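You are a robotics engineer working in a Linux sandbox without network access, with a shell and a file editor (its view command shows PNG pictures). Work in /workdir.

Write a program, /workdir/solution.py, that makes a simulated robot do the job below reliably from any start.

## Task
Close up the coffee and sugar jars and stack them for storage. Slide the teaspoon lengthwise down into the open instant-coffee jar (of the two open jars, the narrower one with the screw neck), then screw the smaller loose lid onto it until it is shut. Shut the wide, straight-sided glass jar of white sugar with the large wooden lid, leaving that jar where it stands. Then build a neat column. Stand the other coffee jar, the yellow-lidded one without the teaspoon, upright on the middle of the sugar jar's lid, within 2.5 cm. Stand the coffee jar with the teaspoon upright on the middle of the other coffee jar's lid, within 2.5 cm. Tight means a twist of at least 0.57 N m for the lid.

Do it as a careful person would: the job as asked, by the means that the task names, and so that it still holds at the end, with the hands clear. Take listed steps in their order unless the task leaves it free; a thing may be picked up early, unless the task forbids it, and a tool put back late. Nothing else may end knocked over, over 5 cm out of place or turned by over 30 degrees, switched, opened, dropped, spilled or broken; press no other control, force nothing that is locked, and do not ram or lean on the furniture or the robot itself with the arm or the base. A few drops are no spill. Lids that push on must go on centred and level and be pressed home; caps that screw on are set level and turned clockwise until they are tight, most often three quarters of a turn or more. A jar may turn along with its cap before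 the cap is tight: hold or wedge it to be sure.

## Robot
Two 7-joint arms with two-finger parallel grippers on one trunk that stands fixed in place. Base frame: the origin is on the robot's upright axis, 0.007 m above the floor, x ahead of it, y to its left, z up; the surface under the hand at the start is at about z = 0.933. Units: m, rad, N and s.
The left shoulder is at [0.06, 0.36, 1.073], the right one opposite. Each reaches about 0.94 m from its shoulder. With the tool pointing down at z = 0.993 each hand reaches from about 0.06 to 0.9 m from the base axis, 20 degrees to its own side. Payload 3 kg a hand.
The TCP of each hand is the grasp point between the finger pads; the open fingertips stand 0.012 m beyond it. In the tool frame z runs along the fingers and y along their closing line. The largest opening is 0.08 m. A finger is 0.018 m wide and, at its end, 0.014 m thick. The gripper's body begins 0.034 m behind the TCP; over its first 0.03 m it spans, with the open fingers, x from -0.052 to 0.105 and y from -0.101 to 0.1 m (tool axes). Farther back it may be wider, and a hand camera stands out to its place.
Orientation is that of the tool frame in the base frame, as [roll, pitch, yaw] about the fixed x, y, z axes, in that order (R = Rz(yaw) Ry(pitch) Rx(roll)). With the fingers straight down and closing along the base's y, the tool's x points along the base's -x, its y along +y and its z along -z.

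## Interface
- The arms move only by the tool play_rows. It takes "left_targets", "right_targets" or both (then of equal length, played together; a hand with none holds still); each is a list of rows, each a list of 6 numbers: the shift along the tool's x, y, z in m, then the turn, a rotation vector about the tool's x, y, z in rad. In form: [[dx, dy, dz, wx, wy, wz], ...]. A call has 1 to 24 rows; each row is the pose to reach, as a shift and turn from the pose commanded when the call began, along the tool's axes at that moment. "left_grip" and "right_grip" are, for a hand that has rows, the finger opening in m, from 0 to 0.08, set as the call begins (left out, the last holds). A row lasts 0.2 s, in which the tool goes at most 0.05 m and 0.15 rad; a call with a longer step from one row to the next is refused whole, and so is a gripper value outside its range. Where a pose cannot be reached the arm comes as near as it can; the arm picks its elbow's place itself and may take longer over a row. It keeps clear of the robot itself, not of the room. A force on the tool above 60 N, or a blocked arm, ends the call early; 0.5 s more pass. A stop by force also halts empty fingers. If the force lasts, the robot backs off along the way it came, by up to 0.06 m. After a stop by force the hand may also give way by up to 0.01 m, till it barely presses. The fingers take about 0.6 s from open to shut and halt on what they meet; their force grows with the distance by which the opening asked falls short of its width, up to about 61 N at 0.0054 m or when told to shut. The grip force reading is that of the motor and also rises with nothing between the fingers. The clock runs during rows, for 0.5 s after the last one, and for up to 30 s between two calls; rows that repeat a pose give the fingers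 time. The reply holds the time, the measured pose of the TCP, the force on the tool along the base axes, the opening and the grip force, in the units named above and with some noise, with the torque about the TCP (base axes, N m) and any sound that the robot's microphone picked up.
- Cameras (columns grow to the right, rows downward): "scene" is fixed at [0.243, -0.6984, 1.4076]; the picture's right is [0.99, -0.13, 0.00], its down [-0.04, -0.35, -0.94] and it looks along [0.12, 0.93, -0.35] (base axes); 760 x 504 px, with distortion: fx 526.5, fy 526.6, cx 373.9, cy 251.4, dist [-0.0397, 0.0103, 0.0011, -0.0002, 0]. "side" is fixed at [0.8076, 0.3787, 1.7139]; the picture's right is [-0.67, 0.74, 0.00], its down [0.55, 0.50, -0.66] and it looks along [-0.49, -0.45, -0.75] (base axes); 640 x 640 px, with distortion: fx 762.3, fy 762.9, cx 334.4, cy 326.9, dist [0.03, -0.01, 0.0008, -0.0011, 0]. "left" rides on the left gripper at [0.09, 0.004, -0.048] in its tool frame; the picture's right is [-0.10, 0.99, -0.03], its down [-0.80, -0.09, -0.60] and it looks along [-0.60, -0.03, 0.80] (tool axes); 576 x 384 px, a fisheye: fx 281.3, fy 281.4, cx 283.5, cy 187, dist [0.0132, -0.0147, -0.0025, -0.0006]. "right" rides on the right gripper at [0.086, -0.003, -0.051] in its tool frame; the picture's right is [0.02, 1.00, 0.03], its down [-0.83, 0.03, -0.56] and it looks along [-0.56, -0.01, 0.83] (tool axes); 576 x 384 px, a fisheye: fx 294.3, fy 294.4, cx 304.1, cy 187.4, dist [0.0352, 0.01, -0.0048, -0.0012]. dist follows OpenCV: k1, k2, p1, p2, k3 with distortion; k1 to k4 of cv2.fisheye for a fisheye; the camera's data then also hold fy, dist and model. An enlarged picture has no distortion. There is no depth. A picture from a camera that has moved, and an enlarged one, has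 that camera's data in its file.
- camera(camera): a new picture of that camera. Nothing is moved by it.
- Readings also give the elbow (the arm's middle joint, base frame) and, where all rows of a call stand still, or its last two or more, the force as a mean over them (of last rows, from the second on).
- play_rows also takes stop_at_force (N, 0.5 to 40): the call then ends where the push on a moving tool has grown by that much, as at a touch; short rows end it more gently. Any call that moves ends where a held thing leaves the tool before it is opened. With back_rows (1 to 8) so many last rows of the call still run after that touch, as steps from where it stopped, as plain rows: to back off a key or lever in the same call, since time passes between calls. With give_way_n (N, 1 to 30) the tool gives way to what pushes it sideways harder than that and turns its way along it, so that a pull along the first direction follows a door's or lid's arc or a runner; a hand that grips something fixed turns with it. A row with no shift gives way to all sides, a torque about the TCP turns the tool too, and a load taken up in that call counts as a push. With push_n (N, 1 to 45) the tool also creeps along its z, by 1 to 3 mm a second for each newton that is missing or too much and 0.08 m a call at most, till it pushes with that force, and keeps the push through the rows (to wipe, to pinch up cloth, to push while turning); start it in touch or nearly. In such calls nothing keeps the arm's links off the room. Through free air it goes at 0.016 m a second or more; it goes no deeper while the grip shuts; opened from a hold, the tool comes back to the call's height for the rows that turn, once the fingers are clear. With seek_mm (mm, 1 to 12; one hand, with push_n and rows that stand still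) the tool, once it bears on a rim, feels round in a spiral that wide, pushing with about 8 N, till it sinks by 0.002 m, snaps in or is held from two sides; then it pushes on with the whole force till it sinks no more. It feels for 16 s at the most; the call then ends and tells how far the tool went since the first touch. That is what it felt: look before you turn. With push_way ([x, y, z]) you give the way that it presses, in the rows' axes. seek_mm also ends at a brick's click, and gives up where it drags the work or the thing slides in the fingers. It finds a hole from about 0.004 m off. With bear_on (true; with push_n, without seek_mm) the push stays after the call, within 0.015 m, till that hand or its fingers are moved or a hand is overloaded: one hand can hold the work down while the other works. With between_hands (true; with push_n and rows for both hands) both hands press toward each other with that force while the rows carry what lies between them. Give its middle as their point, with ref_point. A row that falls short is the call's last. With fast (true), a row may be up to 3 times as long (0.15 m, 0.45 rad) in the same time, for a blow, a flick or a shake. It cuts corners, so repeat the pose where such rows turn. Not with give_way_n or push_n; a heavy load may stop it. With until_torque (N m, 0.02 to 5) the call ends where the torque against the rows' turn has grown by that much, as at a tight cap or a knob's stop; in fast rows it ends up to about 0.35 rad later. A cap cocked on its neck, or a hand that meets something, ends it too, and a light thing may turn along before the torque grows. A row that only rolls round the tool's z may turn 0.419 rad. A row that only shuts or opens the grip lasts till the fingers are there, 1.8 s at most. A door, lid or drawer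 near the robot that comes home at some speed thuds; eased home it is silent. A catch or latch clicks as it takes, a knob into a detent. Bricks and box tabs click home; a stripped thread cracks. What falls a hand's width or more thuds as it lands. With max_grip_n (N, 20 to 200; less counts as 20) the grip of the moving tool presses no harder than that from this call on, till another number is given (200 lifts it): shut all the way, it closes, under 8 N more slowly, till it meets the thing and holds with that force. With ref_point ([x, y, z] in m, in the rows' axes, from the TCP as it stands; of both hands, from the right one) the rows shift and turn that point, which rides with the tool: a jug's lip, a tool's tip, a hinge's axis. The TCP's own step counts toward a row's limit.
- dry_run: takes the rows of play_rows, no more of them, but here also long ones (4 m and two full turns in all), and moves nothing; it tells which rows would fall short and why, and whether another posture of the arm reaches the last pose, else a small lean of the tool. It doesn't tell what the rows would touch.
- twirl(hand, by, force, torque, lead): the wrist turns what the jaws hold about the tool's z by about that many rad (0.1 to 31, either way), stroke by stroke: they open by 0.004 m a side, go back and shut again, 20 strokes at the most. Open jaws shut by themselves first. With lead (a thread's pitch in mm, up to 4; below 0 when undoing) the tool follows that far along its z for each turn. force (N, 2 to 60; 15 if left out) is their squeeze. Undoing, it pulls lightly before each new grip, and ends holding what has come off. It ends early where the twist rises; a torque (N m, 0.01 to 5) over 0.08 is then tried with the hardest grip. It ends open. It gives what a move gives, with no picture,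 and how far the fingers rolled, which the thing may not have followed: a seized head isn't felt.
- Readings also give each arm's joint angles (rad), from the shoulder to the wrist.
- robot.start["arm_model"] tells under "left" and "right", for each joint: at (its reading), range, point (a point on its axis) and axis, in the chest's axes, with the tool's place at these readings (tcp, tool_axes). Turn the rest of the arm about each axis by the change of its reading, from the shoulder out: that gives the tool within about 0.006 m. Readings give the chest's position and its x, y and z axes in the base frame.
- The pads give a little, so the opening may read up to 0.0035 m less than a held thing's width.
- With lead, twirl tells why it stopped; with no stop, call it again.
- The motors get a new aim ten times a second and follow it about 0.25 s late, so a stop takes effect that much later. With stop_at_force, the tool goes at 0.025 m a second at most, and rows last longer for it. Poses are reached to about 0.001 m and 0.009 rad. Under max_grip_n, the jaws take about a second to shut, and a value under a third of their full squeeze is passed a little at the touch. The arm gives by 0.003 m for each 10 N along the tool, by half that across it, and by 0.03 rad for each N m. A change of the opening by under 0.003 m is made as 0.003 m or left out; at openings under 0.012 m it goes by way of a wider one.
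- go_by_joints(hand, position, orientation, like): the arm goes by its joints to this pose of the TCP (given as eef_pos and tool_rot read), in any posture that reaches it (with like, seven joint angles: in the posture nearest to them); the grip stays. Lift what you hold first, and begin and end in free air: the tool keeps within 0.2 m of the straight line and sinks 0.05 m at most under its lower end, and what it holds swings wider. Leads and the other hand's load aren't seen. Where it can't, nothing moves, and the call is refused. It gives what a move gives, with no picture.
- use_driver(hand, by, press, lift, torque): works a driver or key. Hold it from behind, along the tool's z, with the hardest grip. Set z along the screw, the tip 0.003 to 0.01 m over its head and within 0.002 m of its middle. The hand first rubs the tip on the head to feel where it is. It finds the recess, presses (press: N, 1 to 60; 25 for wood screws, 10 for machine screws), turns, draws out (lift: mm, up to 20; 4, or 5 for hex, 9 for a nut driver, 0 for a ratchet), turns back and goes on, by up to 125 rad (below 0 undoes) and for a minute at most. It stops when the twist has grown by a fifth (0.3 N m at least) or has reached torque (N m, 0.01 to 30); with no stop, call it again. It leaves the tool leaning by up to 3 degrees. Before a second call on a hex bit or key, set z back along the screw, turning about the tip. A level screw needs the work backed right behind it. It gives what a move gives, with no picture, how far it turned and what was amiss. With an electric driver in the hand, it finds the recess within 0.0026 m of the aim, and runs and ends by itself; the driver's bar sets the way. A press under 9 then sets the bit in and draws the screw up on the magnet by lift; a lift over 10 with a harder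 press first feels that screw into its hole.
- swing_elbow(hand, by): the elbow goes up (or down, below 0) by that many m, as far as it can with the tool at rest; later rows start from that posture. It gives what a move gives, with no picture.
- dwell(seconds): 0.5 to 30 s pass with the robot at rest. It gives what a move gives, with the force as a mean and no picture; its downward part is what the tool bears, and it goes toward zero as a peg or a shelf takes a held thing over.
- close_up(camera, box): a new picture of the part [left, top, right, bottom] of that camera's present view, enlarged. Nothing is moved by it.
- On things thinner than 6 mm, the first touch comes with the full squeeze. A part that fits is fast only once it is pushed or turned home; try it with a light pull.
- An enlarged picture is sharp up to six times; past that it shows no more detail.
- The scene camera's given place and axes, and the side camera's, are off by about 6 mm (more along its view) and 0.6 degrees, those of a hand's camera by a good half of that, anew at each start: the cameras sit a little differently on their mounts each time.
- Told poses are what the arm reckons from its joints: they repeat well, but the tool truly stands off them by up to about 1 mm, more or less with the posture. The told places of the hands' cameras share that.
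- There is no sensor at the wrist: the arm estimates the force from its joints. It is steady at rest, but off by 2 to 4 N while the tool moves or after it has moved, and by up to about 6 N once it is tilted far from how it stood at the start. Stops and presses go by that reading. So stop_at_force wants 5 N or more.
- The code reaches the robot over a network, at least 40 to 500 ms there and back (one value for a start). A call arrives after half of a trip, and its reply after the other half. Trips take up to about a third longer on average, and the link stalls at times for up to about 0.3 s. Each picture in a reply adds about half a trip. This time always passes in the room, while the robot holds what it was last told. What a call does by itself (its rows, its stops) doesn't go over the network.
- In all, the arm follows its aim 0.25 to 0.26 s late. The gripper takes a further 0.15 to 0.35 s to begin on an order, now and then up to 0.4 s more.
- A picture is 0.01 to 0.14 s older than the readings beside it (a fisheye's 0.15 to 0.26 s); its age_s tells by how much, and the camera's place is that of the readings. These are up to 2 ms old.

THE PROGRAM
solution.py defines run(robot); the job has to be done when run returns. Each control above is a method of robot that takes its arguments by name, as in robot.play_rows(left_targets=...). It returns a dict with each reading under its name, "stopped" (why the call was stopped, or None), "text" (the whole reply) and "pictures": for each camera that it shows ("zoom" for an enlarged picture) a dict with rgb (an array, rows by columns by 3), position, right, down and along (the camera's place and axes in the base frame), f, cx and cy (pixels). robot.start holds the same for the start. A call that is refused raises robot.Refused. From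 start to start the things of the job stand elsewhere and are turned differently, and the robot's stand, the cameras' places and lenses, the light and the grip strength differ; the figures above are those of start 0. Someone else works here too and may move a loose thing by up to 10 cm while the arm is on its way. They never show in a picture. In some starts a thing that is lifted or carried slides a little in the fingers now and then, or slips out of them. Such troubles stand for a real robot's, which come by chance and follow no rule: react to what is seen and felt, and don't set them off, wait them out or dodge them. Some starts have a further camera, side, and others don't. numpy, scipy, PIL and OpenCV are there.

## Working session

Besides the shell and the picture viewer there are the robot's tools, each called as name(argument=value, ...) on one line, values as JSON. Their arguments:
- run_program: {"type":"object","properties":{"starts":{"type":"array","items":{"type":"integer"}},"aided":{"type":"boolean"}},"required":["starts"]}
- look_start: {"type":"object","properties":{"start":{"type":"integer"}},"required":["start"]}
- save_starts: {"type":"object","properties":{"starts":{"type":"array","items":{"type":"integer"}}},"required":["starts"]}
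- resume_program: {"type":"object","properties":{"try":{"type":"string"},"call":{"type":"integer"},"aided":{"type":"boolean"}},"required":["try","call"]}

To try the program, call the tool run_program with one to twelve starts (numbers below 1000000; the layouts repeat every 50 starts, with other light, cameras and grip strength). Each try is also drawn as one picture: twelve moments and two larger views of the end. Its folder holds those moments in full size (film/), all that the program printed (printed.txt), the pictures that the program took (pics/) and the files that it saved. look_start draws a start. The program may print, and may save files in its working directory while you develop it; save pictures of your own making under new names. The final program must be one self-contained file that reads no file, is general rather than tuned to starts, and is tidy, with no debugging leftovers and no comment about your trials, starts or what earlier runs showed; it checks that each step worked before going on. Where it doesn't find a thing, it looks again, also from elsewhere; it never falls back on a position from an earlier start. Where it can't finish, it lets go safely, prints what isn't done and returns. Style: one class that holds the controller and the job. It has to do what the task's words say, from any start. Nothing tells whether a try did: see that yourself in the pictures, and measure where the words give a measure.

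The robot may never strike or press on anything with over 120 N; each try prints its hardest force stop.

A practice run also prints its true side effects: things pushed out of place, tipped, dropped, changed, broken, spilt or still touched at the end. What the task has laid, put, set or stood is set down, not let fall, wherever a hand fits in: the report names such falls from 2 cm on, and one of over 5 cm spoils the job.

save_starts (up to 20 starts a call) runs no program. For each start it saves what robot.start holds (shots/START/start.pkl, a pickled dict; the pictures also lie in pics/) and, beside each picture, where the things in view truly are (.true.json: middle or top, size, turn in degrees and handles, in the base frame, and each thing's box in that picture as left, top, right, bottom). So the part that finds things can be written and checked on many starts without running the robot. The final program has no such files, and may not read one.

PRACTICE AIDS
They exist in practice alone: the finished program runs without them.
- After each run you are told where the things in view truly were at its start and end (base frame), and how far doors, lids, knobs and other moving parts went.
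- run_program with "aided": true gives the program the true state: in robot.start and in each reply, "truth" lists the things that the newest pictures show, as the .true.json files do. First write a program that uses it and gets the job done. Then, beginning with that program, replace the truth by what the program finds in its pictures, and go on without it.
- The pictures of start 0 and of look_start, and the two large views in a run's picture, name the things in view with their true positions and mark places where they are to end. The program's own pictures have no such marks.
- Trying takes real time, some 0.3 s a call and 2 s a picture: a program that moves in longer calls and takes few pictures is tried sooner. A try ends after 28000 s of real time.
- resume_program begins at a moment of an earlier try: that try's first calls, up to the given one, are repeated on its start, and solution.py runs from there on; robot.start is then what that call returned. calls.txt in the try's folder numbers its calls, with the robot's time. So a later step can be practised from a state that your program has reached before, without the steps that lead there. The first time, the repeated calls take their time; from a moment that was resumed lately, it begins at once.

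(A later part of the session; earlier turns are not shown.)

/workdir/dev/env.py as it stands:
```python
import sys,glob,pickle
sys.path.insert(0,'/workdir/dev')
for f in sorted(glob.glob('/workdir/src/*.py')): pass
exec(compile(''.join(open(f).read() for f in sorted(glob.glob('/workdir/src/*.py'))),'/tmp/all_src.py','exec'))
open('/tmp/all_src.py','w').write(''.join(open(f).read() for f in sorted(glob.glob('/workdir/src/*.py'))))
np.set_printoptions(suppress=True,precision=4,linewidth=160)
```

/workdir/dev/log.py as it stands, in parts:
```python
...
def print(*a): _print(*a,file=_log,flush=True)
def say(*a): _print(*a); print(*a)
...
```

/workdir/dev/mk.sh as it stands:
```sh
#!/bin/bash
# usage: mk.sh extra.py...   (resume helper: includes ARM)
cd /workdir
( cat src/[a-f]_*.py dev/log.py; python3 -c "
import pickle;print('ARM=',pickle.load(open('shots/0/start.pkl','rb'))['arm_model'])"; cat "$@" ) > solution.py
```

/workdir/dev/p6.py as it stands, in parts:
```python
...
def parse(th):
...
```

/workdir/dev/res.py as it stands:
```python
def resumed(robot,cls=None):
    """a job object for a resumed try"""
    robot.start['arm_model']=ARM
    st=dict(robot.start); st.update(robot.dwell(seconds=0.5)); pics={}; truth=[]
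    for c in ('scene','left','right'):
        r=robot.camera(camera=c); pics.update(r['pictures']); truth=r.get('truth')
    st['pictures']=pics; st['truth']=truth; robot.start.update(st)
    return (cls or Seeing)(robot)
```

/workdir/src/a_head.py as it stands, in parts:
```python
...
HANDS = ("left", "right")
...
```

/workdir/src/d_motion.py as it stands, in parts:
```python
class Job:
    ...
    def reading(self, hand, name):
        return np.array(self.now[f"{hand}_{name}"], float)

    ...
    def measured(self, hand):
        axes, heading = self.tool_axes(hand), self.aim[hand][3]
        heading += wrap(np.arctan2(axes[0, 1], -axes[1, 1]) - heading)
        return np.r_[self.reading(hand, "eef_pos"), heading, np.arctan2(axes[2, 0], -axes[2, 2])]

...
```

run_program(starts=[530,532,534,537])

```text
start 530: the program ran to its end; ended at 761 s after 358 calls; force stops 0; side effects: none; picture: runs/075_start530/film.png
truly, at the start (base frame, m): teaspoon middle [0.3, 0.015, 0.944], turned 64.0 degrees; coffee jar top [0.381, 0.168, 0.941], turned -118.0 degrees; coffee jar middle [0.381, 0.168, 1.019], turned -118.0 degrees; glass storage jar middle [0.446, -0.295, 1.019], turned 55.0 degrees; coffee jar middle [0.575, 0.086, 1.019], turned 61.0 degrees; lid middle [0.358, -0.133, 0.95], turned -82.0 degrees; lid middle [0.575, 0.086, 1.091], turned 61.0 degrees
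truly, at the end (base frame, m): teaspoon middle [0.448, -0.296, 1.35], turned -87.0 degrees; coffee jar top [0.448, -0.292, 1.287], turned -117.0 degrees; coffee jar middle [0.448, -0.292, 1.364], turned -117.0 degrees; glass storage jar middle [0.446, -0.295, 1.019], turned 55.0 degrees; coffee jar middle [0.447, -0.295, 1.198], turned -19.0 degrees; lid middle [0.446, -0.295, 1.104], turned -116.0 degrees; lid middle [0.447, -0.295, 1.27], turned -19.0 degrees; lid middle [0.448, -0.292, 1.436], turned -97.0 degrees
truly, parts that move: spray bottle trigger turns from 0 (shut) to 20 (open) degrees: -0 at the start, -0 to -0 on the way, -0 at the end
Trouble while putting the teaspoon into the coffee jar: a move ended early (stopped in row 7 (left hand): the held thing left the tool; the commanded pose is now the measured one)
The job is done.

start 532: the program ran to its end; ended at 661 s after 361 calls; force stops 0; side effects: none; picture: runs/075_start532/film.png
truly, at the start (base frame, m): teaspoon middle [0.356, 0.023, 0.937], turned 106.0 degrees; coffee jar top [0.486, 0.11, 0.934], turned -104.0 degrees; coffee jar middle [0.486, 0.11, 1.012], turned -104.0 degrees; glass storage jar middle [0.578, -0.137, 1.012], turned 54.0 degrees; coffee jar middle [0.591, -0.007, 1.012], turned 21.0 degrees; lid middle [0.355, -0.147, 0.943], turned -85.0 degrees; lid middle [0.591, -0.007, 1.084], turned 21.0 degrees; enamel mug middle [0.461, -0.464, 0.97], turned -127.0 degrees
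truly, at the end (base frame, m): teaspoon middle [0.58, -0.133, 1.344], turned 73.0 degrees; coffee jar top [0.578, -0.136, 1.281], turned -165.0 degrees; coffee jar middle [0.578, -0.136, 1.358], turned -165.0 degrees; glass storage jar middle [0.578, -0.137, 1.012], turned 54.0 degrees; coffee jar middle [0.578, -0.137, 1.192], turned 20.0 degrees; lid middle [0.578, -0.137, 1.097], turned -88.0 degrees; lid middle [0.578, -0.137, 1.264], turned 20.0 degrees; lid middle [0.578, -0.136, 1.43], turned -75.0 degrees; enamel mug middle [0.461, -0.464, 0.97], turned -127.0 degrees
truly, parts that move: spray bottle trigger turns from 0 (shut) to 20 (open) degrees: -0 at the start, -0 to -0 on the way, -0 at the end
The job is done.

start 534: the program ran to its end; ended at 632 s after 319 calls; force stops 0; side effects: none; picture: runs/075_start534/film.png
truly, at the start (base frame, m): teaspoon middle [0.302, 0.194, 0.944], turned -72.0 degrees; coffee jar top [0.406, 0.061, 0.941], turned -57.0 degrees; coffee jar middle [0.406, 0.061, 1.018], turned -57.0 degrees; glass storage jar middle [0.549, -0.183, 1.019], turned -2.0 degrees; coffee jar middle [0.565, 0.05, 1.018], turned 84.0 degrees; lid middle [0.368, -0.158, 0.95], turned -80.0 degrees; lid middle [0.565, 0.05, 1.09], turned 84.0 degrees; lid middle [0.557, 0.228, 0.95], turned -86.0 degrees
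truly, at the end (base frame, m): teaspoon middle [0.545, -0.182, 1.35], turned -138.0 degrees; coffee jar top [0.549, -0.181, 1.287], turned -74.0 degrees; coffee jar middle [0.549, -0.181, 1.364], turned -74.0 degrees; glass storage jar middle [0.549, -0.183, 1.019], turned -2.0 degrees; coffee jar middle [0.549, -0.182, 1.198], turned 84.0 degrees; lid middle [0.549, -0.183, 1.104], turned -79.0 degrees; lid middle [0.549, -0.182, 1.27], turned 84.0 degrees; lid middle [0.549, -0.181, 1.436], turned -86.0 degrees; enamel mug middle [0.438, -0.568, 0.977], turned -91.0 degrees
truly, parts that move: spray bottle trigger turns from 0 (shut) to 20 (open) degrees: -0 at the start, -0 to -0 on the way, -0 at the end
The job is done.

start 537: the program ran to its end; ended at 726 s after 324 calls; force stops 0; side effects: none; picture: runs/075_start537/film.png
truly, at the start (base frame, m): teaspoon middle [0.233, 0.105, 0.954], turned -159.0 degrees; coffee jar top [0.359, 0.147, 0.951], turned -95.0 degrees; coffee jar middle [0.359, 0.147, 1.028], turned -95.0 degrees; glass storage jar middle [0.456, -0.115, 1.029], turned -106.0 degrees; coffee jar middle [0.5, 0.105, 1.028], turned -6.0 degrees; lid middle [0.273, -0.18, 0.959], turned -83.0 degrees; lid middle [0.5, 0.105, 1.1], turned -6.0 degrees; lid middle [0.469, 0.21, 0.96], turned -88.0 degrees
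truly, at the end (base frame, m): teaspoon middle [0.456, -0.111, 1.36], turned 95.0 degrees; coffee jar top [0.456, -0.115, 1.296], turned 65.0 degrees; coffee jar middle [0.456, -0.115, 1.374], turned 65.0 degrees; glass storage jar middle [0.456, -0.115, 1.029], turned -106.0 degrees; coffee jar middle [0.456, -0.115, 1.208], turned -46.0 degrees; lid middle [0.456, -0.115, 1.113], turned -82.0 degrees; lid middle [0.456, -0.115, 1.28], turned -46.0 degrees; lid middle [0.456, -0.115, 1.446], turned -66.0 degrees; spray bottle trigger middle [0.708, -0.476, 1.172], turned to -0.0 degrees (shut 0.0, open 20.0); enamel mug middle [0.3, -0.495, 0.987], turned -101.0 degrees
truly, parts that move: spray bottle trigger turns from 0 (shut) to 20 (open) degrees: -0 at the start, -0 to -0 on the way, -0 at the end
The job is done.
```

```bash
cd /workdir && python3 - <<'E'
import ast,re
s=open('solution.py').read(); t=ast.parse(s)
names=set()
for n in ast.walk(t):
    if isinstance(n,(ast.FunctionDef,ast.ClassDef)): names.add(n.name)
for n in t.body:
    if isinstance(n,ast.Assign): names|={x.id for a in n.targets for x in ast.walk(a) if isinstance(x,ast.Name)}
print('unused',[n for n in names if len(re.findall(r'\b'+n+r'\b',s))<2])
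job=[n for n in t.body if isinstance(n,ast.ClassDef) and n.name=='Job'][0]
defined={n.name for n in job.body if isinstance(n,ast.FunctionDef)}|{n.attr for n in ast.walk(job) if isinstance(n,ast.Attribute) and isinstance(n.ctx,ast.Store)}
print('undefined',set(re.findall(r'self\.(\w+)',s))-defined)
E
cmp solution.py dev/final_v3.py && echo same
```

```text
unused ['__init__']
undefined set()
same
```

run_program(starts=[40,41,42,43,44,45,46,47,48,49])

```text
start 40: the program ran to its end; ended at 190 s after 70 calls; force stops 0; side effects: none; picture: runs/076_start40/film.png
truly, at the start (base frame, m): teaspoon middle [0.324, -0.027, 0.94], turned -179.0 degrees; coffee jar top [0.238, 0.134, 0.937], turned 5.0 degrees; coffee jar middle [0.238, 0.134, 1.015], turned 5.0 degrees; glass storage jar middle [0.458, 0.061, 1.015], turned -87.0 degrees; coffee jar middle [0.579, 0.065, 1.015], turned -82.0 degrees; lid middle [0.326, -0.113, 0.946], turned -89.0 degrees; lid middle [0.579, 0.065, 1.087], turned -82.0 degrees
truly, at the end (base frame, m): teaspoon middle [0.324, -0.027, 0.94], turned -179.0 degrees; coffee jar top [0.238, 0.134, 0.937], turned 5.0 degrees; coffee jar middle [0.238, 0.134, 1.015], turned 5.0 degrees; glass storage jar middle [0.458, 0.061, 1.015], turned -87.0 degrees; coffee jar middle [0.579, 0.065, 1.015], turned -82.0 degrees; lid middle [0.326, -0.113, 0.946], turned -89.0 degrees; lid middle [0.579, 0.065, 1.087], turned -82.0 degrees; enamel mug middle [0.357, -0.508, 0.973], turned -93.0 degrees
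truly, parts that move: spray bottle trigger turns from 0 (shut) to 20 (open) degrees: -0 at the start, -0 to -0 on the way, -0 at the end
Trouble while putting the teaspoon into the coffee jar: no clear way to reach the teaspoon
Trouble while putting the teaspoon into the coffee jar: no clear way to reach the teaspoon
Trouble while putting the teaspoon into the coffee jar: no clear way to reach the teaspoon
Trouble while putting the teaspoon into the coffee jar: no clear way to reach the teaspoon
Trouble while putting the teaspoon into the coffee jar: no clear way to reach the teaspoon
Not done: putting the teaspoon into the coffee jar; setting the cap on that jar; screwing the cap down; tightening the cap; shutting the sugar jar; standing the full coffee jar on the sugar jar; standing the jar with the teaspoon on top

start 41: the program ran to its end; ended at 628 s after 324 calls; force stops 0; side effects: none; picture: runs/076_start41/film.png
truly, at the start (base frame, m): teaspoon middle [0.326, 0.012, 0.943], turned 155.0 degrees; coffee jar top [0.303, 0.154, 0.94], turned -90.0 degrees; coffee jar middle [0.303, 0.154, 1.018], turned -90.0 degrees; glass storage jar middle [0.357, -0.238, 1.018], turned 165.0 degrees; coffee jar middle [0.552, 0.049, 1.018], turned 0.0 degrees; lid middle [0.348, -0.093, 0.949], turned -92.0 degrees; lid middle [0.552, 0.049, 1.09], turned 0.0 degrees; lid middle [0.538, 0.271, 0.949], turned -91.0 degrees
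truly, at the end (base frame, m): teaspoon middle [0.357, -0.241, 1.349], turned -125.0 degrees; coffee jar top [0.36, -0.239, 1.286], turned -153.0 degrees; coffee jar middle [0.36, -0.239, 1.364], turned -153.0 degrees; glass storage jar middle [0.357, -0.239, 1.018], turned 165.0 degrees; coffee jar middle [0.357, -0.238, 1.197], turned 1.0 degrees; lid middle [0.357, -0.238, 1.103], turned -127.0 degrees; lid middle [0.357, -0.238, 1.269], turned 1.0 degrees; lid middle [0.36, -0.239, 1.436], turned -100.0 degrees
truly, parts that move: spray bottle trigger turns from 0 (shut) to 20 (open) degrees: -0 at the start, -0 to -0 on the way, -0 at the end
The job is done.

start 42: the program ran to its end; ended at 656 s after 336 calls; force stops 0; side effects: none; picture: runs/076_start42/film.png
truly, at the start (base frame, m): teaspoon middle [0.436, -0.037, 0.951], turned 83.0 degrees; coffee jar middle [0.539, 0.095, 1.025], turned -108.0 degrees; glass storage jar middle [0.62, -0.15, 1.026], turned 175.0 degrees; coffee jar middle [0.654, -0.005, 1.025], turned -71.0 degrees; lid middle [0.41, -0.18, 0.956], turned -98.0 degrees; lid middle [0.654, -0.005, 1.097], turned -71.0 degrees
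truly, at the end (base frame, m): teaspoon middle [0.617, -0.15, 1.357], turned 78.0 degrees; coffee jar top [0.618, -0.154, 1.294], turned -165.0 degrees; coffee jar middle [0.618, -0.154, 1.371], turned -165.0 degrees; glass storage jar middle [0.621, -0.15, 1.026], turned 175.0 degrees; coffee jar middle [0.621, -0.15, 1.205], turned -71.0 degrees; lid middle [0.621, -0.15, 1.111], turned -98.0 degrees; lid middle [0.621, -0.15, 1.277], turned -71.0 degrees; enamel mug middle [0.372, -0.594, 0.984], turned -51.0 degrees; lid middle [0.618, -0.154, 1.443], turned 156.0 degrees
truly, parts that move: spray bottle trigger turns from 0 (shut) to 20 (open) degrees: -0 at the start, -0 to -0 on the way, -0 at the end
The job is done.

start 43: the program ran to its end; ended at 836 s after 361 calls; force stops 0; side effects: none; picture: runs/076_start43/film.png
truly, at the start (base frame, m): teaspoon middle [0.343, 0.018, 0.942], turned -15.0 degrees; coffee jar top [0.469, 0.137, 0.939], turned 150.0 degrees; coffee jar middle [0.469, 0.137, 1.016], turned 150.0 degrees; glass storage jar middle [0.555, -0.206, 1.017], turned -88.0 degrees; coffee jar middle [0.593, 0.011, 1.016], turned 36.0 degrees; lid middle [0.34, -0.202, 0.947], turned -91.0 degrees; lid middle [0.593, 0.011, 1.088], turned 36.0 degrees
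truly, at the end (base frame, m): teaspoon middle [0.554, -0.203, 1.348], turned 108.0 degrees; coffee jar top [0.556, -0.205, 1.285], turned 15.0 degrees; coffee jar middle [0.556, -0.205, 1.362], turned 15.0 degrees; glass storage jar middle [0.555, -0.206, 1.017], turned -88.0 degrees; coffee jar middle [0.555, -0.206, 1.196], turned 37.0 degrees; lid middle [0.555, -0.206, 1.101], turned -95.0 degrees; lid middle [0.555, -0.206, 1.268], turned 37.0 degrees; spray bottle trigger middle [0.73, -0.558, 1.16], turned to -0.0 degrees (shut 0.0, open 20.0); enamel mug middle [0.314, -0.575, 0.975], turned -120.0 degrees
truly, parts that move: spray bottle trigger turns from 0 (shut) to 20 (open) degrees: -0 at the start, -0 to -0 on the way, -0 at the end
The job is done.

start 44: the program ran to its end; ended at 629 s after 318 calls; force stops 0; side effects: none; picture: runs/076_start44/film.png
truly, at the start (base frame, m): teaspoon middle [0.52, -0.025, 0.939], turned -111.0 degrees; coffee jar top [0.468, 0.128, 0.936], turned 142.0 degrees; coffee jar middle [0.468, 0.128, 1.013], turned 142.0 degrees; glass storage jar middle [0.638, -0.168, 1.014], turned 171.0 degrees; coffee jar middle [0.728, 0.044, 1.013], turned 108.0 degrees; lid middle [0.495, -0.17, 0.944], turned -88.0 degrees; lid middle [0.728, 0.044, 1.085], turned 108.0 degrees; enamel mug middle [0.476, -0.511, 0.972], turned -113.0 degrees; lid middle [0.717, 0.201, 0.945], turned -97.0 degrees
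truly, at the end (base frame, m): teaspoon middle [0.634, -0.17, 1.345], turned -173.0 degrees; coffee jar top [0.637, -0.169, 1.281], turned 96.0 degrees; coffee jar middle [0.637, -0.169, 1.359], turned 96.0 degrees; glass storage jar middle [0.639, -0.168, 1.014], turned 171.0 degrees; coffee jar middle [0.638, -0.169, 1.193], turned 107.0 degrees; lid middle [0.638, -0.168, 1.098], turned -88.0 degrees; lid middle [0.638, -0.169, 1.265], turned 107.0 degrees; enamel mug middle [0.476, -0.511, 0.972], turned -113.0 degrees; lid middle [0.637, -0.169, 1.431], turned -100.0 degrees
truly, parts that move: spray bottle trigger turns from 0 (shut) to 20 (open) degrees: -0 at the start, -0 to -0 on the way, -0 at the end
The job is done.

start 45: the program ran to its end; ended at 684 s after 324 calls; force stops 0; side effects: none; picture: runs/076_start45/film.png
truly, at the start (base frame, m): teaspoon middle [0.312, 0.005, 0.942], turned -155.0 degrees; coffee jar top [0.354, 0.112, 0.939], turned 14.0 degrees; coffee jar middle [0.354, 0.112, 1.016], turned 14.0 degrees; glass storage jar middle [0.503, -0.07, 1.017], turned -132.0 degrees; coffee jar middle [0.53, 0.091, 1.016], turned -111.0 degrees; lid middle [0.294, -0.118, 0.948], turned -91.0 degrees; lid middle [0.53, 0.091, 1.088], turned -111.0 degrees; lid middle [0.509, 0.236, 0.948], turned -87.0 degrees; spray bottle trigger middle [0.732, -0.437, 1.16], turned to -0.0 degrees (shut 0.0, open 20.0); saucer middle [0.547, -0.344, 0.945], turned -95.0 degrees
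truly, at the end (base frame, m): teaspoon middle [0.501, -0.072, 1.348], turned -130.0 degrees; coffee jar top [0.503, -0.07, 1.285], turned 20.0 degrees; coffee jar middle [0.503, -0.07, 1.363], turned 20.0 degrees; glass storage jar middle [0.503, -0.07, 1.017], turned -132.0 degrees; coffee jar middle [0.503, -0.07, 1.196], turned -111.0 degrees; lid middle [0.503, -0.07, 1.102], turned -93.0 degrees; lid middle [0.503, -0.07, 1.268], turned -111.0 degrees; enamel mug middle [0.356, -0.469, 0.975], turned -47.0 degrees; spray bottle trigger middle [0.732, -0.437, 1.16], turned to -0.0 degrees (shut 0.0, open 20.0)
truly, parts that move: spray bottle trigger turns from 0 (shut) to 20 (open) degrees: -0 at the start, -0 to -0 on the way, -0 at the end
The job is done.

start 46: the program ran to its end; ended at 809 s after 381 calls; force stops 0; side effects: none; picture: runs/076_start46/film.png
truly, at the start (base frame, m): teaspoon middle [0.657, 0.047, 0.953], turned 148.0 degrees; coffee jar top [0.694, 0.184, 0.95], turned -99.0 degrees; coffee jar middle [0.694, 0.184, 1.027], turned -99.0 degrees; glass storage jar middle [0.744, -0.237, 1.028], turned 9.0 degrees; coffee jar middle [0.866, 0.053, 1.027], turned -56.0 degrees; lid middle [0.679, -0.105, 0.958], turned -81.0 degrees; lid middle [0.866, 0.053, 1.099], turned -56.0 degrees
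truly, at the end (base frame, m): teaspoon middle [0.657, 0.047, 0.953], turned 148.0 degrees; coffee jar top [0.694, 0.184, 0.95], turned -99.0 degrees; coffee jar middle [0.694, 0.184, 1.027], turned -99.0 degrees; glass storage jar middle [0.744, -0.237, 1.028], turned 9.0 degrees; coffee jar middle [0.866, 0.053, 1.027], turned -56.0 degrees; lid middle [0.679, -0.105, 0.958], turned -81.0 degrees; lid middle [0.866, 0.053, 1.099], turned -56.0 degrees; lid middle [0.842, 0.287, 0.959], turned -85.0 degrees
Trouble while finding the things: no clear way to park an arm
Trouble while finding the things: no clear way to park an arm
Trouble while finding the things: no clear way to park an arm
Trouble while finding the things: no clear way to park an arm
Trouble while finding the things: the sugar jar cannot be made out
Not done: finding the things; putting the teaspoon into the coffee jar; setting the cap on that jar; screwing the cap down; tightening the cap; shutting the sugar jar; standing the full coffee jar on the sugar jar; standing the jar with the teaspoon on top

start 47: the program ran to its end; ended at 922 s after 429 calls; force stops 0; side effects: none; picture: runs/076_start47/film.png
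truly, at the start (base frame, m): teaspoon middle [0.366, 0.026, 0.943], turned 43.0 degrees; coffee jar top [0.436, 0.135, 0.94], turned -173.0 degrees; coffee jar middle [0.436, 0.135, 1.017], turned -173.0 degrees; glass storage jar middle [0.318, -0.258, 1.018], turned -167.0 degrees; coffee jar middle [0.518, -0.004, 1.017], turned -48.0 degrees; lid middle [0.275, -0.13, 0.949], turned -96.0 degrees; lid middle [0.518, -0.004, 1.089], turned -48.0 degrees; lid middle [0.476, 0.235, 0.949], turned -93.0 degrees; spray bottle trigger middle [0.694, -0.448, 1.161], turned to -0.0 degrees (shut 0.0, open 20.0)
truly, at the end (base frame, m): teaspoon middle [0.318, -0.262, 1.349], turned -78.0 degrees; coffee jar top [0.319, -0.258, 1.286], turned 135.0 degrees; coffee jar middle [0.319, -0.258, 1.363], turned 135.0 degrees; glass storage jar middle [0.318, -0.258, 1.018], turned -167.0 degrees; coffee jar middle [0.318, -0.259, 1.197], turned -88.0 degrees; lid middle [0.318, -0.258, 1.103], turned -61.0 degrees; lid middle [0.318, -0.259, 1.269], turned -88.0 degrees; lid middle [0.319, -0.258, 1.435], turned 136.0 degrees
truly, parts that move: spray bottle trigger turns from 0 (shut) to 20 (open) degrees: -0 at the start, -0 to -0 on the way, -0 at the end
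Trouble while putting the teaspoon into the coffee jar: the fingers missed the teaspoon
The job is done.

start 48: the program ran to its end; ended at 822 s after 410 calls; force stops 0; side effects: none; picture: runs/076_start48/film.png
truly, at the start (base frame, m): teaspoon middle [0.298, 0.07, 0.946], turned -107.0 degrees; coffee jar top [0.409, 0.122, 0.943], turned 53.0 degrees; coffee jar middle [0.409, 0.122, 1.021], turned 53.0 degrees; glass storage jar middle [0.353, -0.329, 1.021], turned -28.0 degrees; coffee jar middle [0.512, -0.068, 1.021], turned -35.0 degrees; lid middle [0.325, -0.156, 0.952], turned -96.0 degrees; lid middle [0.512, -0.068, 1.093], turned -35.0 degrees
truly, at the end (base frame, m): teaspoon middle [0.356, -0.334, 1.352], turned -60.0 degrees; coffee jar top [0.355, -0.331, 1.289], turned 32.0 degrees; coffee jar middle [0.355, -0.331, 1.366], turned 32.0 degrees; glass storage jar middle [0.353, -0.329, 1.021], turned -28.0 degrees; coffee jar middle [0.354, -0.331, 1.2], turned -121.0 degrees; lid middle [0.353, -0.329, 1.106], turned -96.0 degrees; lid middle [0.354, -0.331, 1.272], turned -121.0 degrees; lid middle [0.355, -0.331, 1.438], turned -73.0 degrees; spray bottle trigger middle [0.748, -0.472, 1.164], turned to -0.0 degrees (shut 0.0, open 20.0)
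truly, parts that move: spray bottle trigger turns from 0 (shut) to 20 (open) degrees: -0 at the start, -0 to -0 on the way, -0 at the end
The job is done.

start 49: the program ran to its end; ended at 1611 s after 789 calls; force stops 0; side effects: none; picture: runs/076_start49/film.png
truly, at the start (base frame, m): teaspoon middle [0.378, 0.127, 0.949], turned 101.0 degrees; coffee jar top [0.492, 0.165, 0.946], turned -12.0 degrees; coffee jar middle [0.492, 0.165, 1.023], turned -12.0 degrees; glass storage jar middle [0.545, 0.0, 1.024], turned -82.0 degrees; coffee jar middle [0.658, 0.021, 1.023], turned 21.0 degrees; lid middle [0.458, -0.165, 0.954], turned -88.0 degrees; lid middle [0.658, 0.021, 1.095], turned 21.0 degrees
truly, at the end (base frame, m): teaspoon middle [0.419, 0.335, 1.009], turned -67.0 degrees; coffee jar top [0.419, 0.338, 0.946], turned -64.0 degrees; coffee jar middle [0.419, 0.338, 1.023], turned -64.0 degrees; glass storage jar middle [0.545, -0.001, 1.024], turned -81.0 degrees; coffee jar middle [0.571, 0.009, 1.203], turned 60.0 degrees; lid middle [0.545, -0.001, 1.108], turned -87.0 degrees; lid middle [0.571, 0.009, 1.275], turned 60.0 degrees; lid middle [0.419, 0.338, 1.095], turned -70.0 degrees
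truly, parts that move: spray bottle trigger turns from 0 (shut) to 20 (open) degrees: -0 at the start, -0 to -0 on the way, -0 at the end
Trouble while standing the full coffee jar on the sugar jar: not in sight: full coffee jar
Trouble while standing the full coffee jar on the sugar jar: not in sight: full coffee jar
Trouble while standing the full coffee jar on the sugar jar: not in sight: full coffee jar
Trouble while standing the full coffee jar on the sugar jar: not in sight: full coffee jar
Trouble while standing the full coffee jar on the sugar jar: not in sight: full coffee jar
Not done: standing the full coffee jar on the sugar jar; standing the jar with the teaspoon on top
```

```bash
cd /workdir && cat > dev/mont.py <<'E'
import cv2,numpy as np,glob,sys
run,lo,n=sys.argv[1],int(sys.argv[2]),int(sys.argv[3]); w=int(sys.argv[4]) if len(sys.argv)>4 else 5
num=lambda f:int(f.split('/')[-1].split('_')[0])
fs=[f for f in sorted(glob.glob(f'runs/{run}/pics/*.png'),key=num) if num(f)>=lo][:n]
s=1400//w
ims=[cv2.resize(cv2.imread(f),(s,s*5//6)) for f in fs]
for f,i in zip(fs,ims): cv2.putText(i,f.split('/')[-1][:-4],(5,20),0,0.6,(0,0,255),2)
ims+=[0*ims[0]]*(-len(ims)%w)
cv2.imwrite('/tmp/m.png',np.vstack([np.hstack(ims[i:i+w]) for i in range(0,len(ims),w)]))
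E
python3 dev/mont.py 076_start46 0 20; for c in scene side; do cat runs/076_start46/pics/000_$c.json | tr -d ' \n' | cut -c1-60; echo; done; ls dev
```

```text
{"position":[-0.0178,-0.8573,1.5903],"right":[0.7776,-0.6288

{"position":[0.1938,0.542,1.6249],"right":[-0.7682,-0.6402,0

aided.py
bare.pkl
base.py
data.py
ed.py
env.py
fake.py
final.sh
final_v1.py
final_v2.py
final_v3.py
kin.py
layouts.py
log.py
meas.py
mk.sh
mkspoon.py
mkspoon2.py
mont.py
montage.py
p1.py
p2.py
p3.py
p4.py
p5.py
p6.py
pics.py
plan1.py
r1.py
r10.py
r11.py
r12.py
r13.py
r14.py
r15.py
r16.py
r2.py
r3.py
r4.py
r5.py
r6.py
r7.py
r8.py
r9.py
res.py
seeing.py
seg.sh
show.py
src_044
stress.py
stress2.py
surv.py
t_coarse.py
t_col.py
t_col2.py
t_col3.py
t_col4.py
t_fal.py
t_find.py
t_fine.py
t_gap.py
t_in.py
t_job.py
t_plan.py
t_rel.py
t_room.py
t_runner.py
t_sl.py
t_sp.py
t_sp2.py
t_sp3.py
t_sp4.py
t_sp5.py
t_spoon.py
t_spoon2.py
t_spoon3.py
t_spots.py
t_swap.py
t_waist.py
v_bare.py
v_clut.py
v_cues.py
v_hang.py
v_relief.py
v_scenes.py
v_sp3.py
v_spoon.py
v_sug.py
v_surv.py
v_tags.py
why.py
```

View /tmp/m.png

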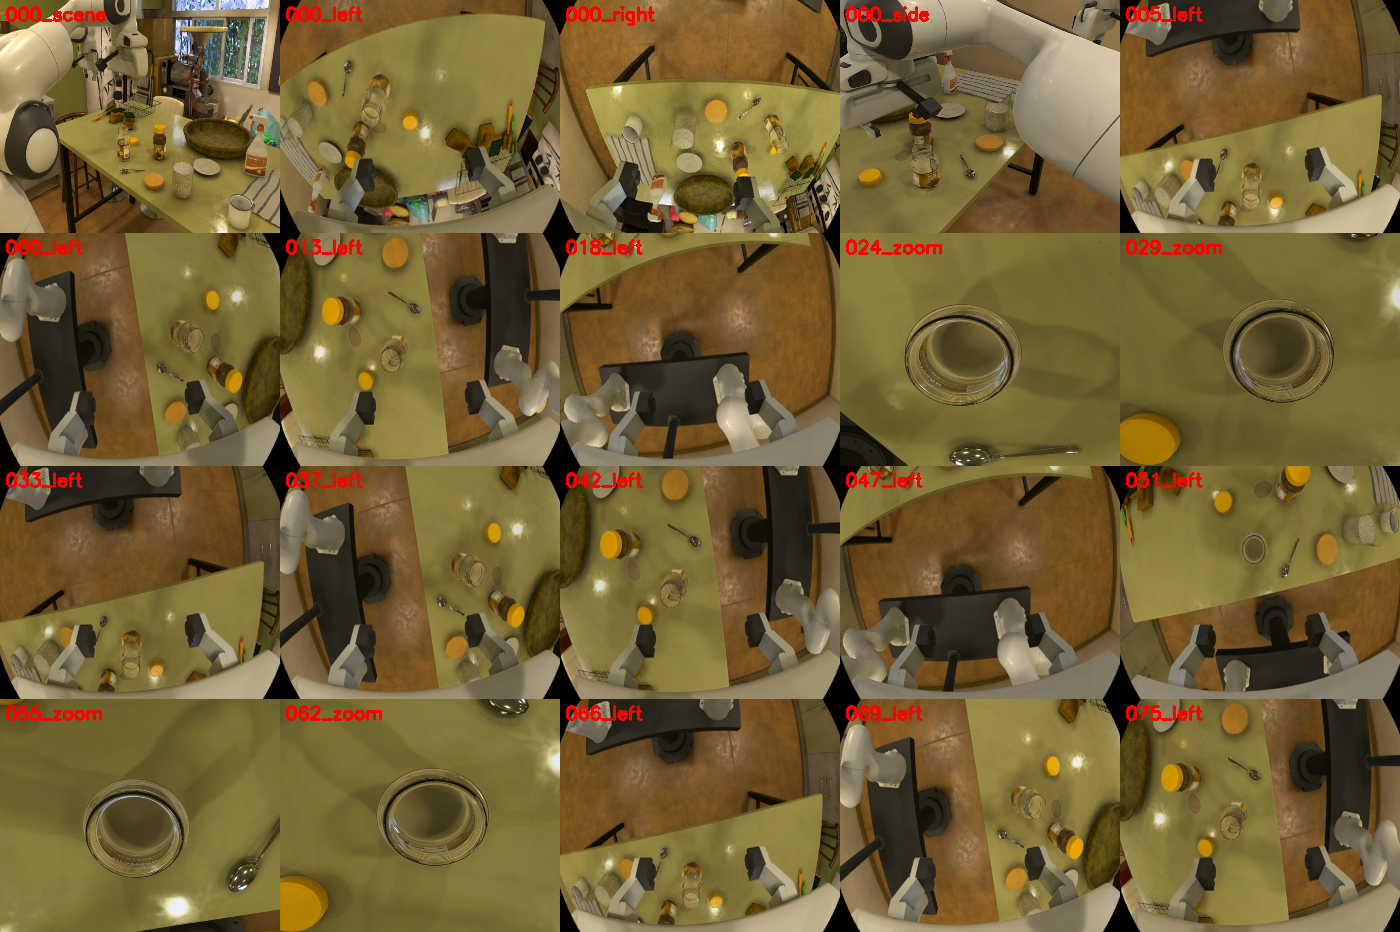

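```bash
cd /workdir && cat dev/fake.py dev/stress2.py dev/layouts.py; ls shots | tr '\n' ' '
```

```text
exec(open('/workdir/dev/env.py').read())
from layouts import layout
import time,sys
CAPS={0:(.539,.237),9:(.669,.199),11:(.76,.265),13:(.717,.159),20:(.517,.187),24:(.76,.168)}
class FakeRobot:
    class Refused(Exception): pass
    def __init__(s,st): s.start=st
class Fake(Job):
    def __init__(s,k,shift=None):
        st=pickle.load(open(f'/workdir/shots/{k}/start.pkl','rb'))
        super().__init__(FakeRobot(st)); s.L=L=layout(k); s.log=[]; s.calls=0
        rng=np.random.default_rng(k)
        if k in CAPS: L['cap']=np.array(CAPS[k])
        while 'cap' not in L:
            c=np.array([L['full'][0]+rng.uniform(-0.05,0.03),rng.uniform(0.13,0.32)])
            if min(np.linalg.norm(c-L[n][:2]) for n in ('jar','full','spoon'))>0.11: L['cap']=c
        if shift: shift(L)
        s.set_table(L['T'])
        for n in NAMES: s.place(n,np.r_[L[n][:2],L['T']])
        s.spoon_yaw=L['spoon'][2]
        s.cl=1
    def set_table(s,T):
        try: s.table=T
        except AttributeError: s.state[12]=T
    if not hasattr(Job,'top_of'):
        def top_of(s,name): return s.things[name]+[0,0,SIZES[name][1]]
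        def place(s,name,p): s.things[name]=np.array(p,float)
        def locate(s,name): pass
    def felt_table(s,d): pass
    def still_there(s,*a): return True
    def twist(s,h): pass
    def bare(s,p): return p[0]>min(s.L[n][0] for n in NAMES)+0.05 and all(np.linalg.norm(p-t['centre'][:2])>0.07+np.median(t['size'])/2 for t in s.L['clutter'])
    def make_room(s,name,*a):
        s.log.append(('ROOM-'+name,99)); return Job.make_room(s,name,*a)
    if not hasattr(Job,'drag_lid'):
        def drag_lid(s,p): s.log.append(('DRAG',99)); s.place('wood',p)
    def note(s,p,c):
        if 'park' not in p or c.min()>5: s.log.append((p,c.min()))
    def setq(s,h,q):
        tcp,tool,_,_=forward(s.arms[h],q[None]); s.now[h+'_joint angles']=q; s.now[h+'_eef_pos']=tcp[0]; s.now[h+'_tool_rot']=roll_pitch_yaw(tool[0])
        c,r=arm_balls(s.arms[h],q[None],0.08)
        for t in s.L['clutter']:
            d=post_clearance(c,r,[(*t['centre'][:2],np.mean(sorted(t['size'])[:2])/2 if t['foot_top_z'][1]-s.table>0.1 else np.mean(sorted(t['size'])[1:])/2,t['foot_top_z'][1])])[0]
            if d<s.cl: s.cl=d; s.cln=(t['name'],s.log[-1][0] if s.log else '')
    def call(s,control,**a):
        s.calls+=1
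        if control=='go_by_joints': s.setq(a['hand'],np.array(a['like']))
        elif control=='play_rows':
            for h in HANDS:
                if h+'_grip' in a: s.now[h+'_finger_gap']=a[h+'_grip']
                p0,R0=s.aim[h][:3].copy(),s.aim_axes[h]
                for row in a.get(h+'_targets',[]):
                    R=R0@Rotation.from_rotvec(row[3:]).as_matrix(); p=np.r_[p0+R0@row[:3],np.arctan2(R[0,1],-R[1,1]),np.arctan2(R[2,0],-R[2,2])]
                    q,m=inverse(s.arms[h],s.reading(h,'joint angles')[None],p[None],2); s.setq(h,q[0])
                    if m[0]>0.003: return {'stopped':None,'text':'out of reach'}
        return {'stopped':None,'text':''}
    def touch_down(s,hand,height,margin=0):
        s.go({hand:at_height(s.aim[hand],height)}); return 0
    def seize(s,hand,name,*a): s.held[hand]=name
def one(k,shift=None):
    j=Fake(k,shift); res='ok'
    try:
        j.stow_spoon(); j.things.pop('spoon'); j.screw_cap(); j.shut_sugar(); j.stack('full','wood'); j.stack('jar','full')
        for h in HANDS: j.park(h)
    except Trouble as e:
        import traceback; res=str(e)+" @"+" ".join(f"{f.name}:{f.line[:50]}" for f in traceback.extract_tb(e.__traceback__)[-2:-1])
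    return f"{k} {res} {[(p.split()[-1],round(float(c))) for p,c in j.log if c>4]} "+(f"clutter {j.cl:.3f} {j.cln}" if j.cl<0.04 else '')
if __name__=='__main__':
    from multiprocessing import Pool
    with Pool(2) as P:
        for r in P.imap(one,[int(a) for a in sys.argv[1:]] or range(40)): print(r,flush=True)
def run(robot):
    robot.start['arm_model']=ARM
    robot.start['pictures']={'scene':{'position':[0.8259, 0.5867, 1.3907]}}
    j=Aided(robot); h='left'
    base=j.measured(h); base[4]=0; j.go({h:base})
    hd=base[3]-np.pi-np.radians(45)
    j.go({h:np.r_[base[:3],hd,0]},0.2)
    def rel(): return ((j.tr['cap'][:3]-j.reading(h,'eef_pos'))@j.tool_axes(h)*1000).round(1)
    for f,tilts,ahead,n in CASES:
        out=[]; rng=np.random.default_rng(0)
        for i in range(n):
            t=np.radians(rng.choice(tilts))
            b=pose_at(j.tr['cap'][:3]+[0,0,0.001]+rng.uniform(-.001,.001,3),hd+rng.uniform(-.25,.25),t,(0,0,ahead))
            j.go({h:b},0.2)
            g=j.grip(h,0,f)
            j.move({h:raised(b,0.01)},0.1)
            j.move({h:b-[*rng.uniform(-.001,.001,2),0.004,rng.uniform(-.1,.1),rng.uniform(-.02,.02)]},0.03)
            g2=j.reading(h,'finger_gap'); ff=j.reading(h,'finger_force')
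            j.grip(h,OPEN)
            d=rel()[1]
            out.append(f'{g*1e4%100:.0f}/{g2*1e4%100:.0f}'+('!%.0f t%.0f'%(d,np.degrees(t)) if abs(d)>3 else ''))
            if abs(d)>6: break
        say(f,tilts,ff,len(out),' '.join(o for o in out if '!' in o),'|',*out[:12])
        if abs(d)>6: break
CASES=[(200,[45,55,65],0.004,150)]
import json,pickle,glob,numpy as np
def layout(s):
    th={}
    for f in glob.glob(f'/workdir/shots/{s}/pics/*.true.json'):
        for t in json.load(open(f))['things']:
            th[(t['name'],tuple(t.get('centre',t.get('top'))))]=t
    return parse(list(th.values()))
def parse(th):
    L={'clutter':[]}
    tops=[t['top'][:2] for t in th if t['name']=='coffee jar' and 'top' in t]
    for t in th:
        if 'centre' not in t or 'size' not in t: continue
        c=np.array(t['centre'])
        if t['name']=='teaspoon': L['spoon']=np.r_[c[:2],np.radians(t['yaw'])]
        elif t['name']=='coffee jar':
            L['jar' if any(np.hypot(*(c[:2]-p))<0.01 for p in tops) else 'full']=c[:2]
        elif t['name'].startswith('glass'): L['sugar']=c[:2]; L['T']=t['foot_top_z'][0]
        elif t['name']=='lid':
            if t['size'][0]>0.08: L['wood']=c[:2]
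            elif c[2]<1.0: L['cap']=c[:2]
        else: L['clutter'].append(t)
    return L
0 1 10 11 12 13 14 15 16 17 18 19 2 20 200 201 202 203 204 205 206 207 208 209 21 210 211 212 213 214 215 216 217 218 219 22 220 221 222 223 224 225 226 227 228 229 23 230 231 232 233 234 235 236 237 238 239 24 25 26 27 28 29 3 30 300 301 302 303 304 305 306 307 308 309 31 310 311 312 313 314 315 316 317 318 319 32 320 321 322 323 324 325 326 327 328 329 33 330 331 332 333 334 335 336 337 338 339 34 35 36 37 38 39 4 411 416 427 5 50 51 52 53 54 55 56 57 58 59 6 60 61 62 63 64 65 66 67 68 69 7 8 9 
```

```bash
cd /workdir && awk '$1>300 && $1<420{printf "%s:%s ", $1, substr($4,1,2)}' runs/076_start49/calls.txt; echo; ls runs/076_start49/pics | grep png | sed 's/.png//' | sort -n | awk -F_ '$1>300 && $1<520' | tr '\n' ' '
```

```text
301:pl 302:pl 303:pl 304:pl 305:pl 306:pl 307:pl 308:pl 309:pl 310:pl 311:pl 312:pl 313:pl 314:pl 315:pl 316:pl 317:go 318:go 319:dw 320:cl 321:pl 322:go 323:dw 324:cl 325:pl 326:go 327:go 328:go 329:dw 330:ca 331:go 332:dw 333:ca 334:go 335:go 336:dw 337:ca 338:pl 339:go 340:go 341:go 342:go 343:dw 344:ca 345:go 346:dw 347:ca 348:go 349:dw 350:ca 351:go 352:dw 353:ca 354:pl 355:go 356:go 357:go 358:dw 359:ca 360:go 361:go 362:dw 363:ca 364:go 365:go 366:dw 367:ca 368:go 369:dw 370:ca 371:pl 372:go 373:go 374:go 375:dw 376:ca 377:go 378:go 379:dw 380:ca 381:pl 382:go 383:go 384:dw 385:ca 386:pl 387:go 388:dw 389:ca 390:go 391:go 392:dw 393:ca 394:go 395:go 396:dw 397:ca 398:pl 399:go 400:go 401:go 402:dw 403:ca 404:go 405:dw 406:ca 407:go 408:dw 409:ca 410:go 411:dw 412:ca 413:dw 414:pl 415:go 416:dw 417:cl 418:pl 419:go 
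328_zoom 332_zoom 335_zoom 339_zoom 344_zoom 366_zoom 370_zoom 376_left 379_left 384_left 391_right 394_right 397_right 400_right 407_left 411_left 415_left 418_left 425_right 429_right 434_right 438_right 442_left 447_left 453_right 456_right 459_right 462_right 468_zoom 472_zoom 477_left 480_left 484_left 490_right 494_right 497_right 500_right 506_left 510_left 515_left 518_left 
```

save_starts(starts=[40,41,42,43,44,45,46,47,48,49])

```text
shots/40: start.pkl, pics/000_scene.true.json, pics/000_right.true.json, pics/000_left.true.json, pics/000_side.true.json
shots/41: start.pkl, pics/000_scene.true.json, pics/000_right.true.json, pics/000_left.true.json, pics/000_side.true.json
shots/42: start.pkl, pics/000_scene.true.json, pics/000_right.true.json, pics/000_left.true.json, pics/000_side.true.json
shots/43: start.pkl, pics/000_scene.true.json, pics/000_right.true.json, pics/000_left.true.json, pics/000_side.true.json
shots/44: start.pkl, pics/000_scene.true.json, pics/000_right.true.json, pics/000_left.true.json, pics/000_side.true.json
shots/45: start.pkl, pics/000_scene.true.json, pics/000_right.true.json, pics/000_left.true.json, pics/000_side.true.json
shots/46: start.pkl, pics/000_scene.true.json, pics/000_right.true.json, pics/000_left.true.json, pics/000_side.true.json
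shots/47: start.pkl, pics/000_scene.true.json, pics/000_right.true.json, pics/000_left.true.json, pics/000_side.true.json
shots/48: start.pkl, pics/000_scene.true.json, pics/000_right.true.json, pics/000_left.true.json, pics/000_side.true.json
shots/49: start.pkl, pics/000_scene.true.json, pics/000_right.true.json, pics/000_left.true.json, pics/000_side.true.json
```

```bash
cd /workdir && awk '$1>285 && $1<320{printf "%s:%s(%.1f) ", $1, substr($4,1,2), $2-p} {p=$2}' runs/076_start49/calls.txt; python3 dev/mont.py 076_start49 328 8 4; cat > dev/r17.py <<'E'
def run(robot):
    j=resumed(robot)
    say({k:j.tr[k].round(3).tolist() for k in ('full','wood','sugar') if k in j.tr})
    for h in HANDS: say(h,j.measured(h),j.reading(h,'finger_gap'),j.reading(h,'contact_force'))
E
dev/mk.sh dev/seeing.py dev/res.py dev/r17.py
```

```text
286:go(5.1) 287:dw(1.3) 288:cl(0.2) 289:go(1.6) 290:dw(1.2) 291:cl(0.2) 292:go(3.6) 293:go(3.3) 294:dw(1.2) 295:cl(0.2) 296:go(10.1) 297:pl(1.7) 298:pl(2.2) 299:dw(1.2) 300:cl(0.2) 301:pl(4.1) 302:pl(0.9) 303:pl(1.8) 304:pl(2.3) 305:pl(3.2) 306:pl(2.3) 307:pl(2.3) 308:pl(2.3) 309:pl(2.1) 310:pl(1.0) 311:pl(3.3) 312:pl(1.4) 313:pl(1.7) 314:pl(1.3) 315:pl(2.9) 316:pl(2.5) 317:go(3.1) 318:go(4.2) 319:dw(1.2) 
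```

View /tmp/m.png

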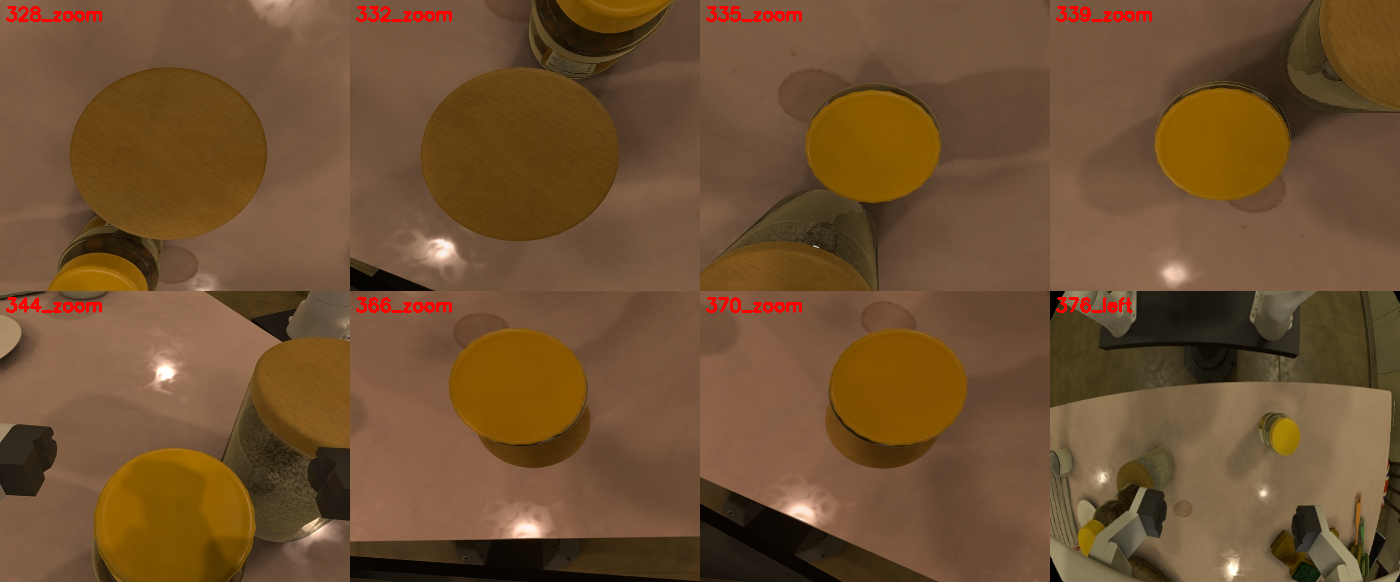

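```bash
cd /workdir && tail -4 solution.py
```

```text
def run(robot):
    j=resumed(robot)
    say({k:j.tr[k].round(3).tolist() for k in ('full','wood','sugar') if k in j.tr})
    for h in HANDS: say(h,j.measured(h),j.reading(h,'finger_gap'),j.reading(h,'contact_force'))
```

resume_program(try="076_start49", call=311, aided=true)

```text
start 49: the program ran to its end; ended at 637 s after 4 calls; force stops 0; side effects: coffee jar/cap is still touched; picture: runs/078_start49/film.png
truly, at the start (base frame, m): teaspoon middle [0.378, 0.127, 0.949], turned 101.0 degrees; coffee jar top [0.492, 0.165, 0.946], turned -12.0 degrees; coffee jar middle [0.492, 0.165, 1.023], turned -12.0 degrees; glass storage jar middle [0.545, 0.0, 1.024], turned -82.0 degrees; coffee jar middle [0.658, 0.021, 1.023], turned 21.0 degrees; lid middle [0.458, -0.165, 0.954], turned -88.0 degrees; lid middle [0.658, 0.021, 1.095], turned 21.0 degrees
truly, at the end (base frame, m): teaspoon middle [0.419, 0.335, 1.009], turned -67.0 degrees; coffee jar top [0.419, 0.338, 0.946], turned -64.0 degrees; coffee jar middle [0.419, 0.338, 1.023], turned -64.0 degrees; glass storage jar middle [0.545, -0.001, 1.024], turned -81.0 degrees; coffee jar middle [0.553, -0.005, 1.207], turned 22.0 degrees; lid middle [0.545, -0.001, 1.109], turned -87.0 degrees; lid middle [0.545, -0.002, 1.278], turned 22.0 degrees; lid middle [0.419, 0.338, 1.095], turned -70.0 degrees
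truly, parts that move: spray bottle trigger turns from 0 (shut) to 20 (open) degrees: -0 at the start, -0 to -0 on the way, -0 at the end
{'full': [0.553, -0.005, 1.207, 22.0, 8.0, 1.119, 1.295], 'wood': [0.545, -0.001, 1.109, -87.0, 0.0, 1.096, 1.121], 'sugar': [0.545, -0.001, 1.024, -81.0, 0.0, 0.942, 1.106]}
left [0.5471 0.0031 1.2748 4.1877 1.396 ] 0.0663 [-1.5 -4.5 -2.4]
right [ 0.3601 -0.4996  1.3915  2.641   0.002 ] 0.05 [-1.5  1.4 -1.1]
```

resume_program(try="076_start49", call=314, aided=true)

```text
start 49: the program ran to its end; ended at 641 s after 4 calls; force stops 0; side effects: coffee jar/cap is still touched; picture: runs/079_start49/film.png
truly, at the start (base frame, m): teaspoon middle [0.378, 0.127, 0.949], turned 101.0 degrees; coffee jar top [0.492, 0.165, 0.946], turned -12.0 degrees; coffee jar middle [0.492, 0.165, 1.023], turned -12.0 degrees; glass storage jar middle [0.545, 0.0, 1.024], turned -82.0 degrees; coffee jar middle [0.658, 0.021, 1.023], turned 21.0 degrees; lid middle [0.458, -0.165, 0.954], turned -88.0 degrees; lid middle [0.658, 0.021, 1.095], turned 21.0 degrees
truly, at the end (base frame, m): coffee jar top [0.419, 0.338, 0.946], turned -64.0 degrees; coffee jar middle [0.419, 0.338, 1.023], turned -64.0 degrees; glass storage jar middle [0.545, -0.001, 1.024], turned -81.0 degrees; coffee jar middle [0.555, -0.004, 1.204], turned 24.0 degrees; lid middle [0.545, -0.001, 1.109], turned -87.0 degrees; lid middle [0.553, -0.002, 1.276], turned 24.0 degrees; lid middle [0.419, 0.338, 1.095], turned -70.0 degrees
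{'full': [0.555, -0.004, 1.204, 24.0, 2.0, 1.12, 1.288], 'wood': [0.545, -0.001, 1.109, -87.0, 0.0, 1.096, 1.122], 'sugar': [0.545, -0.001, 1.024, -81.0, 0.0, 0.942, 1.106]}
left [0.5474 0.0032 1.2743 4.1894 1.396 ] 0.08 [ 0.7 -5.7  3. ]
right [ 0.3601 -0.4995  1.3915  2.641   0.002 ] 0.05 [-1.3  1.2 -1.1]
```

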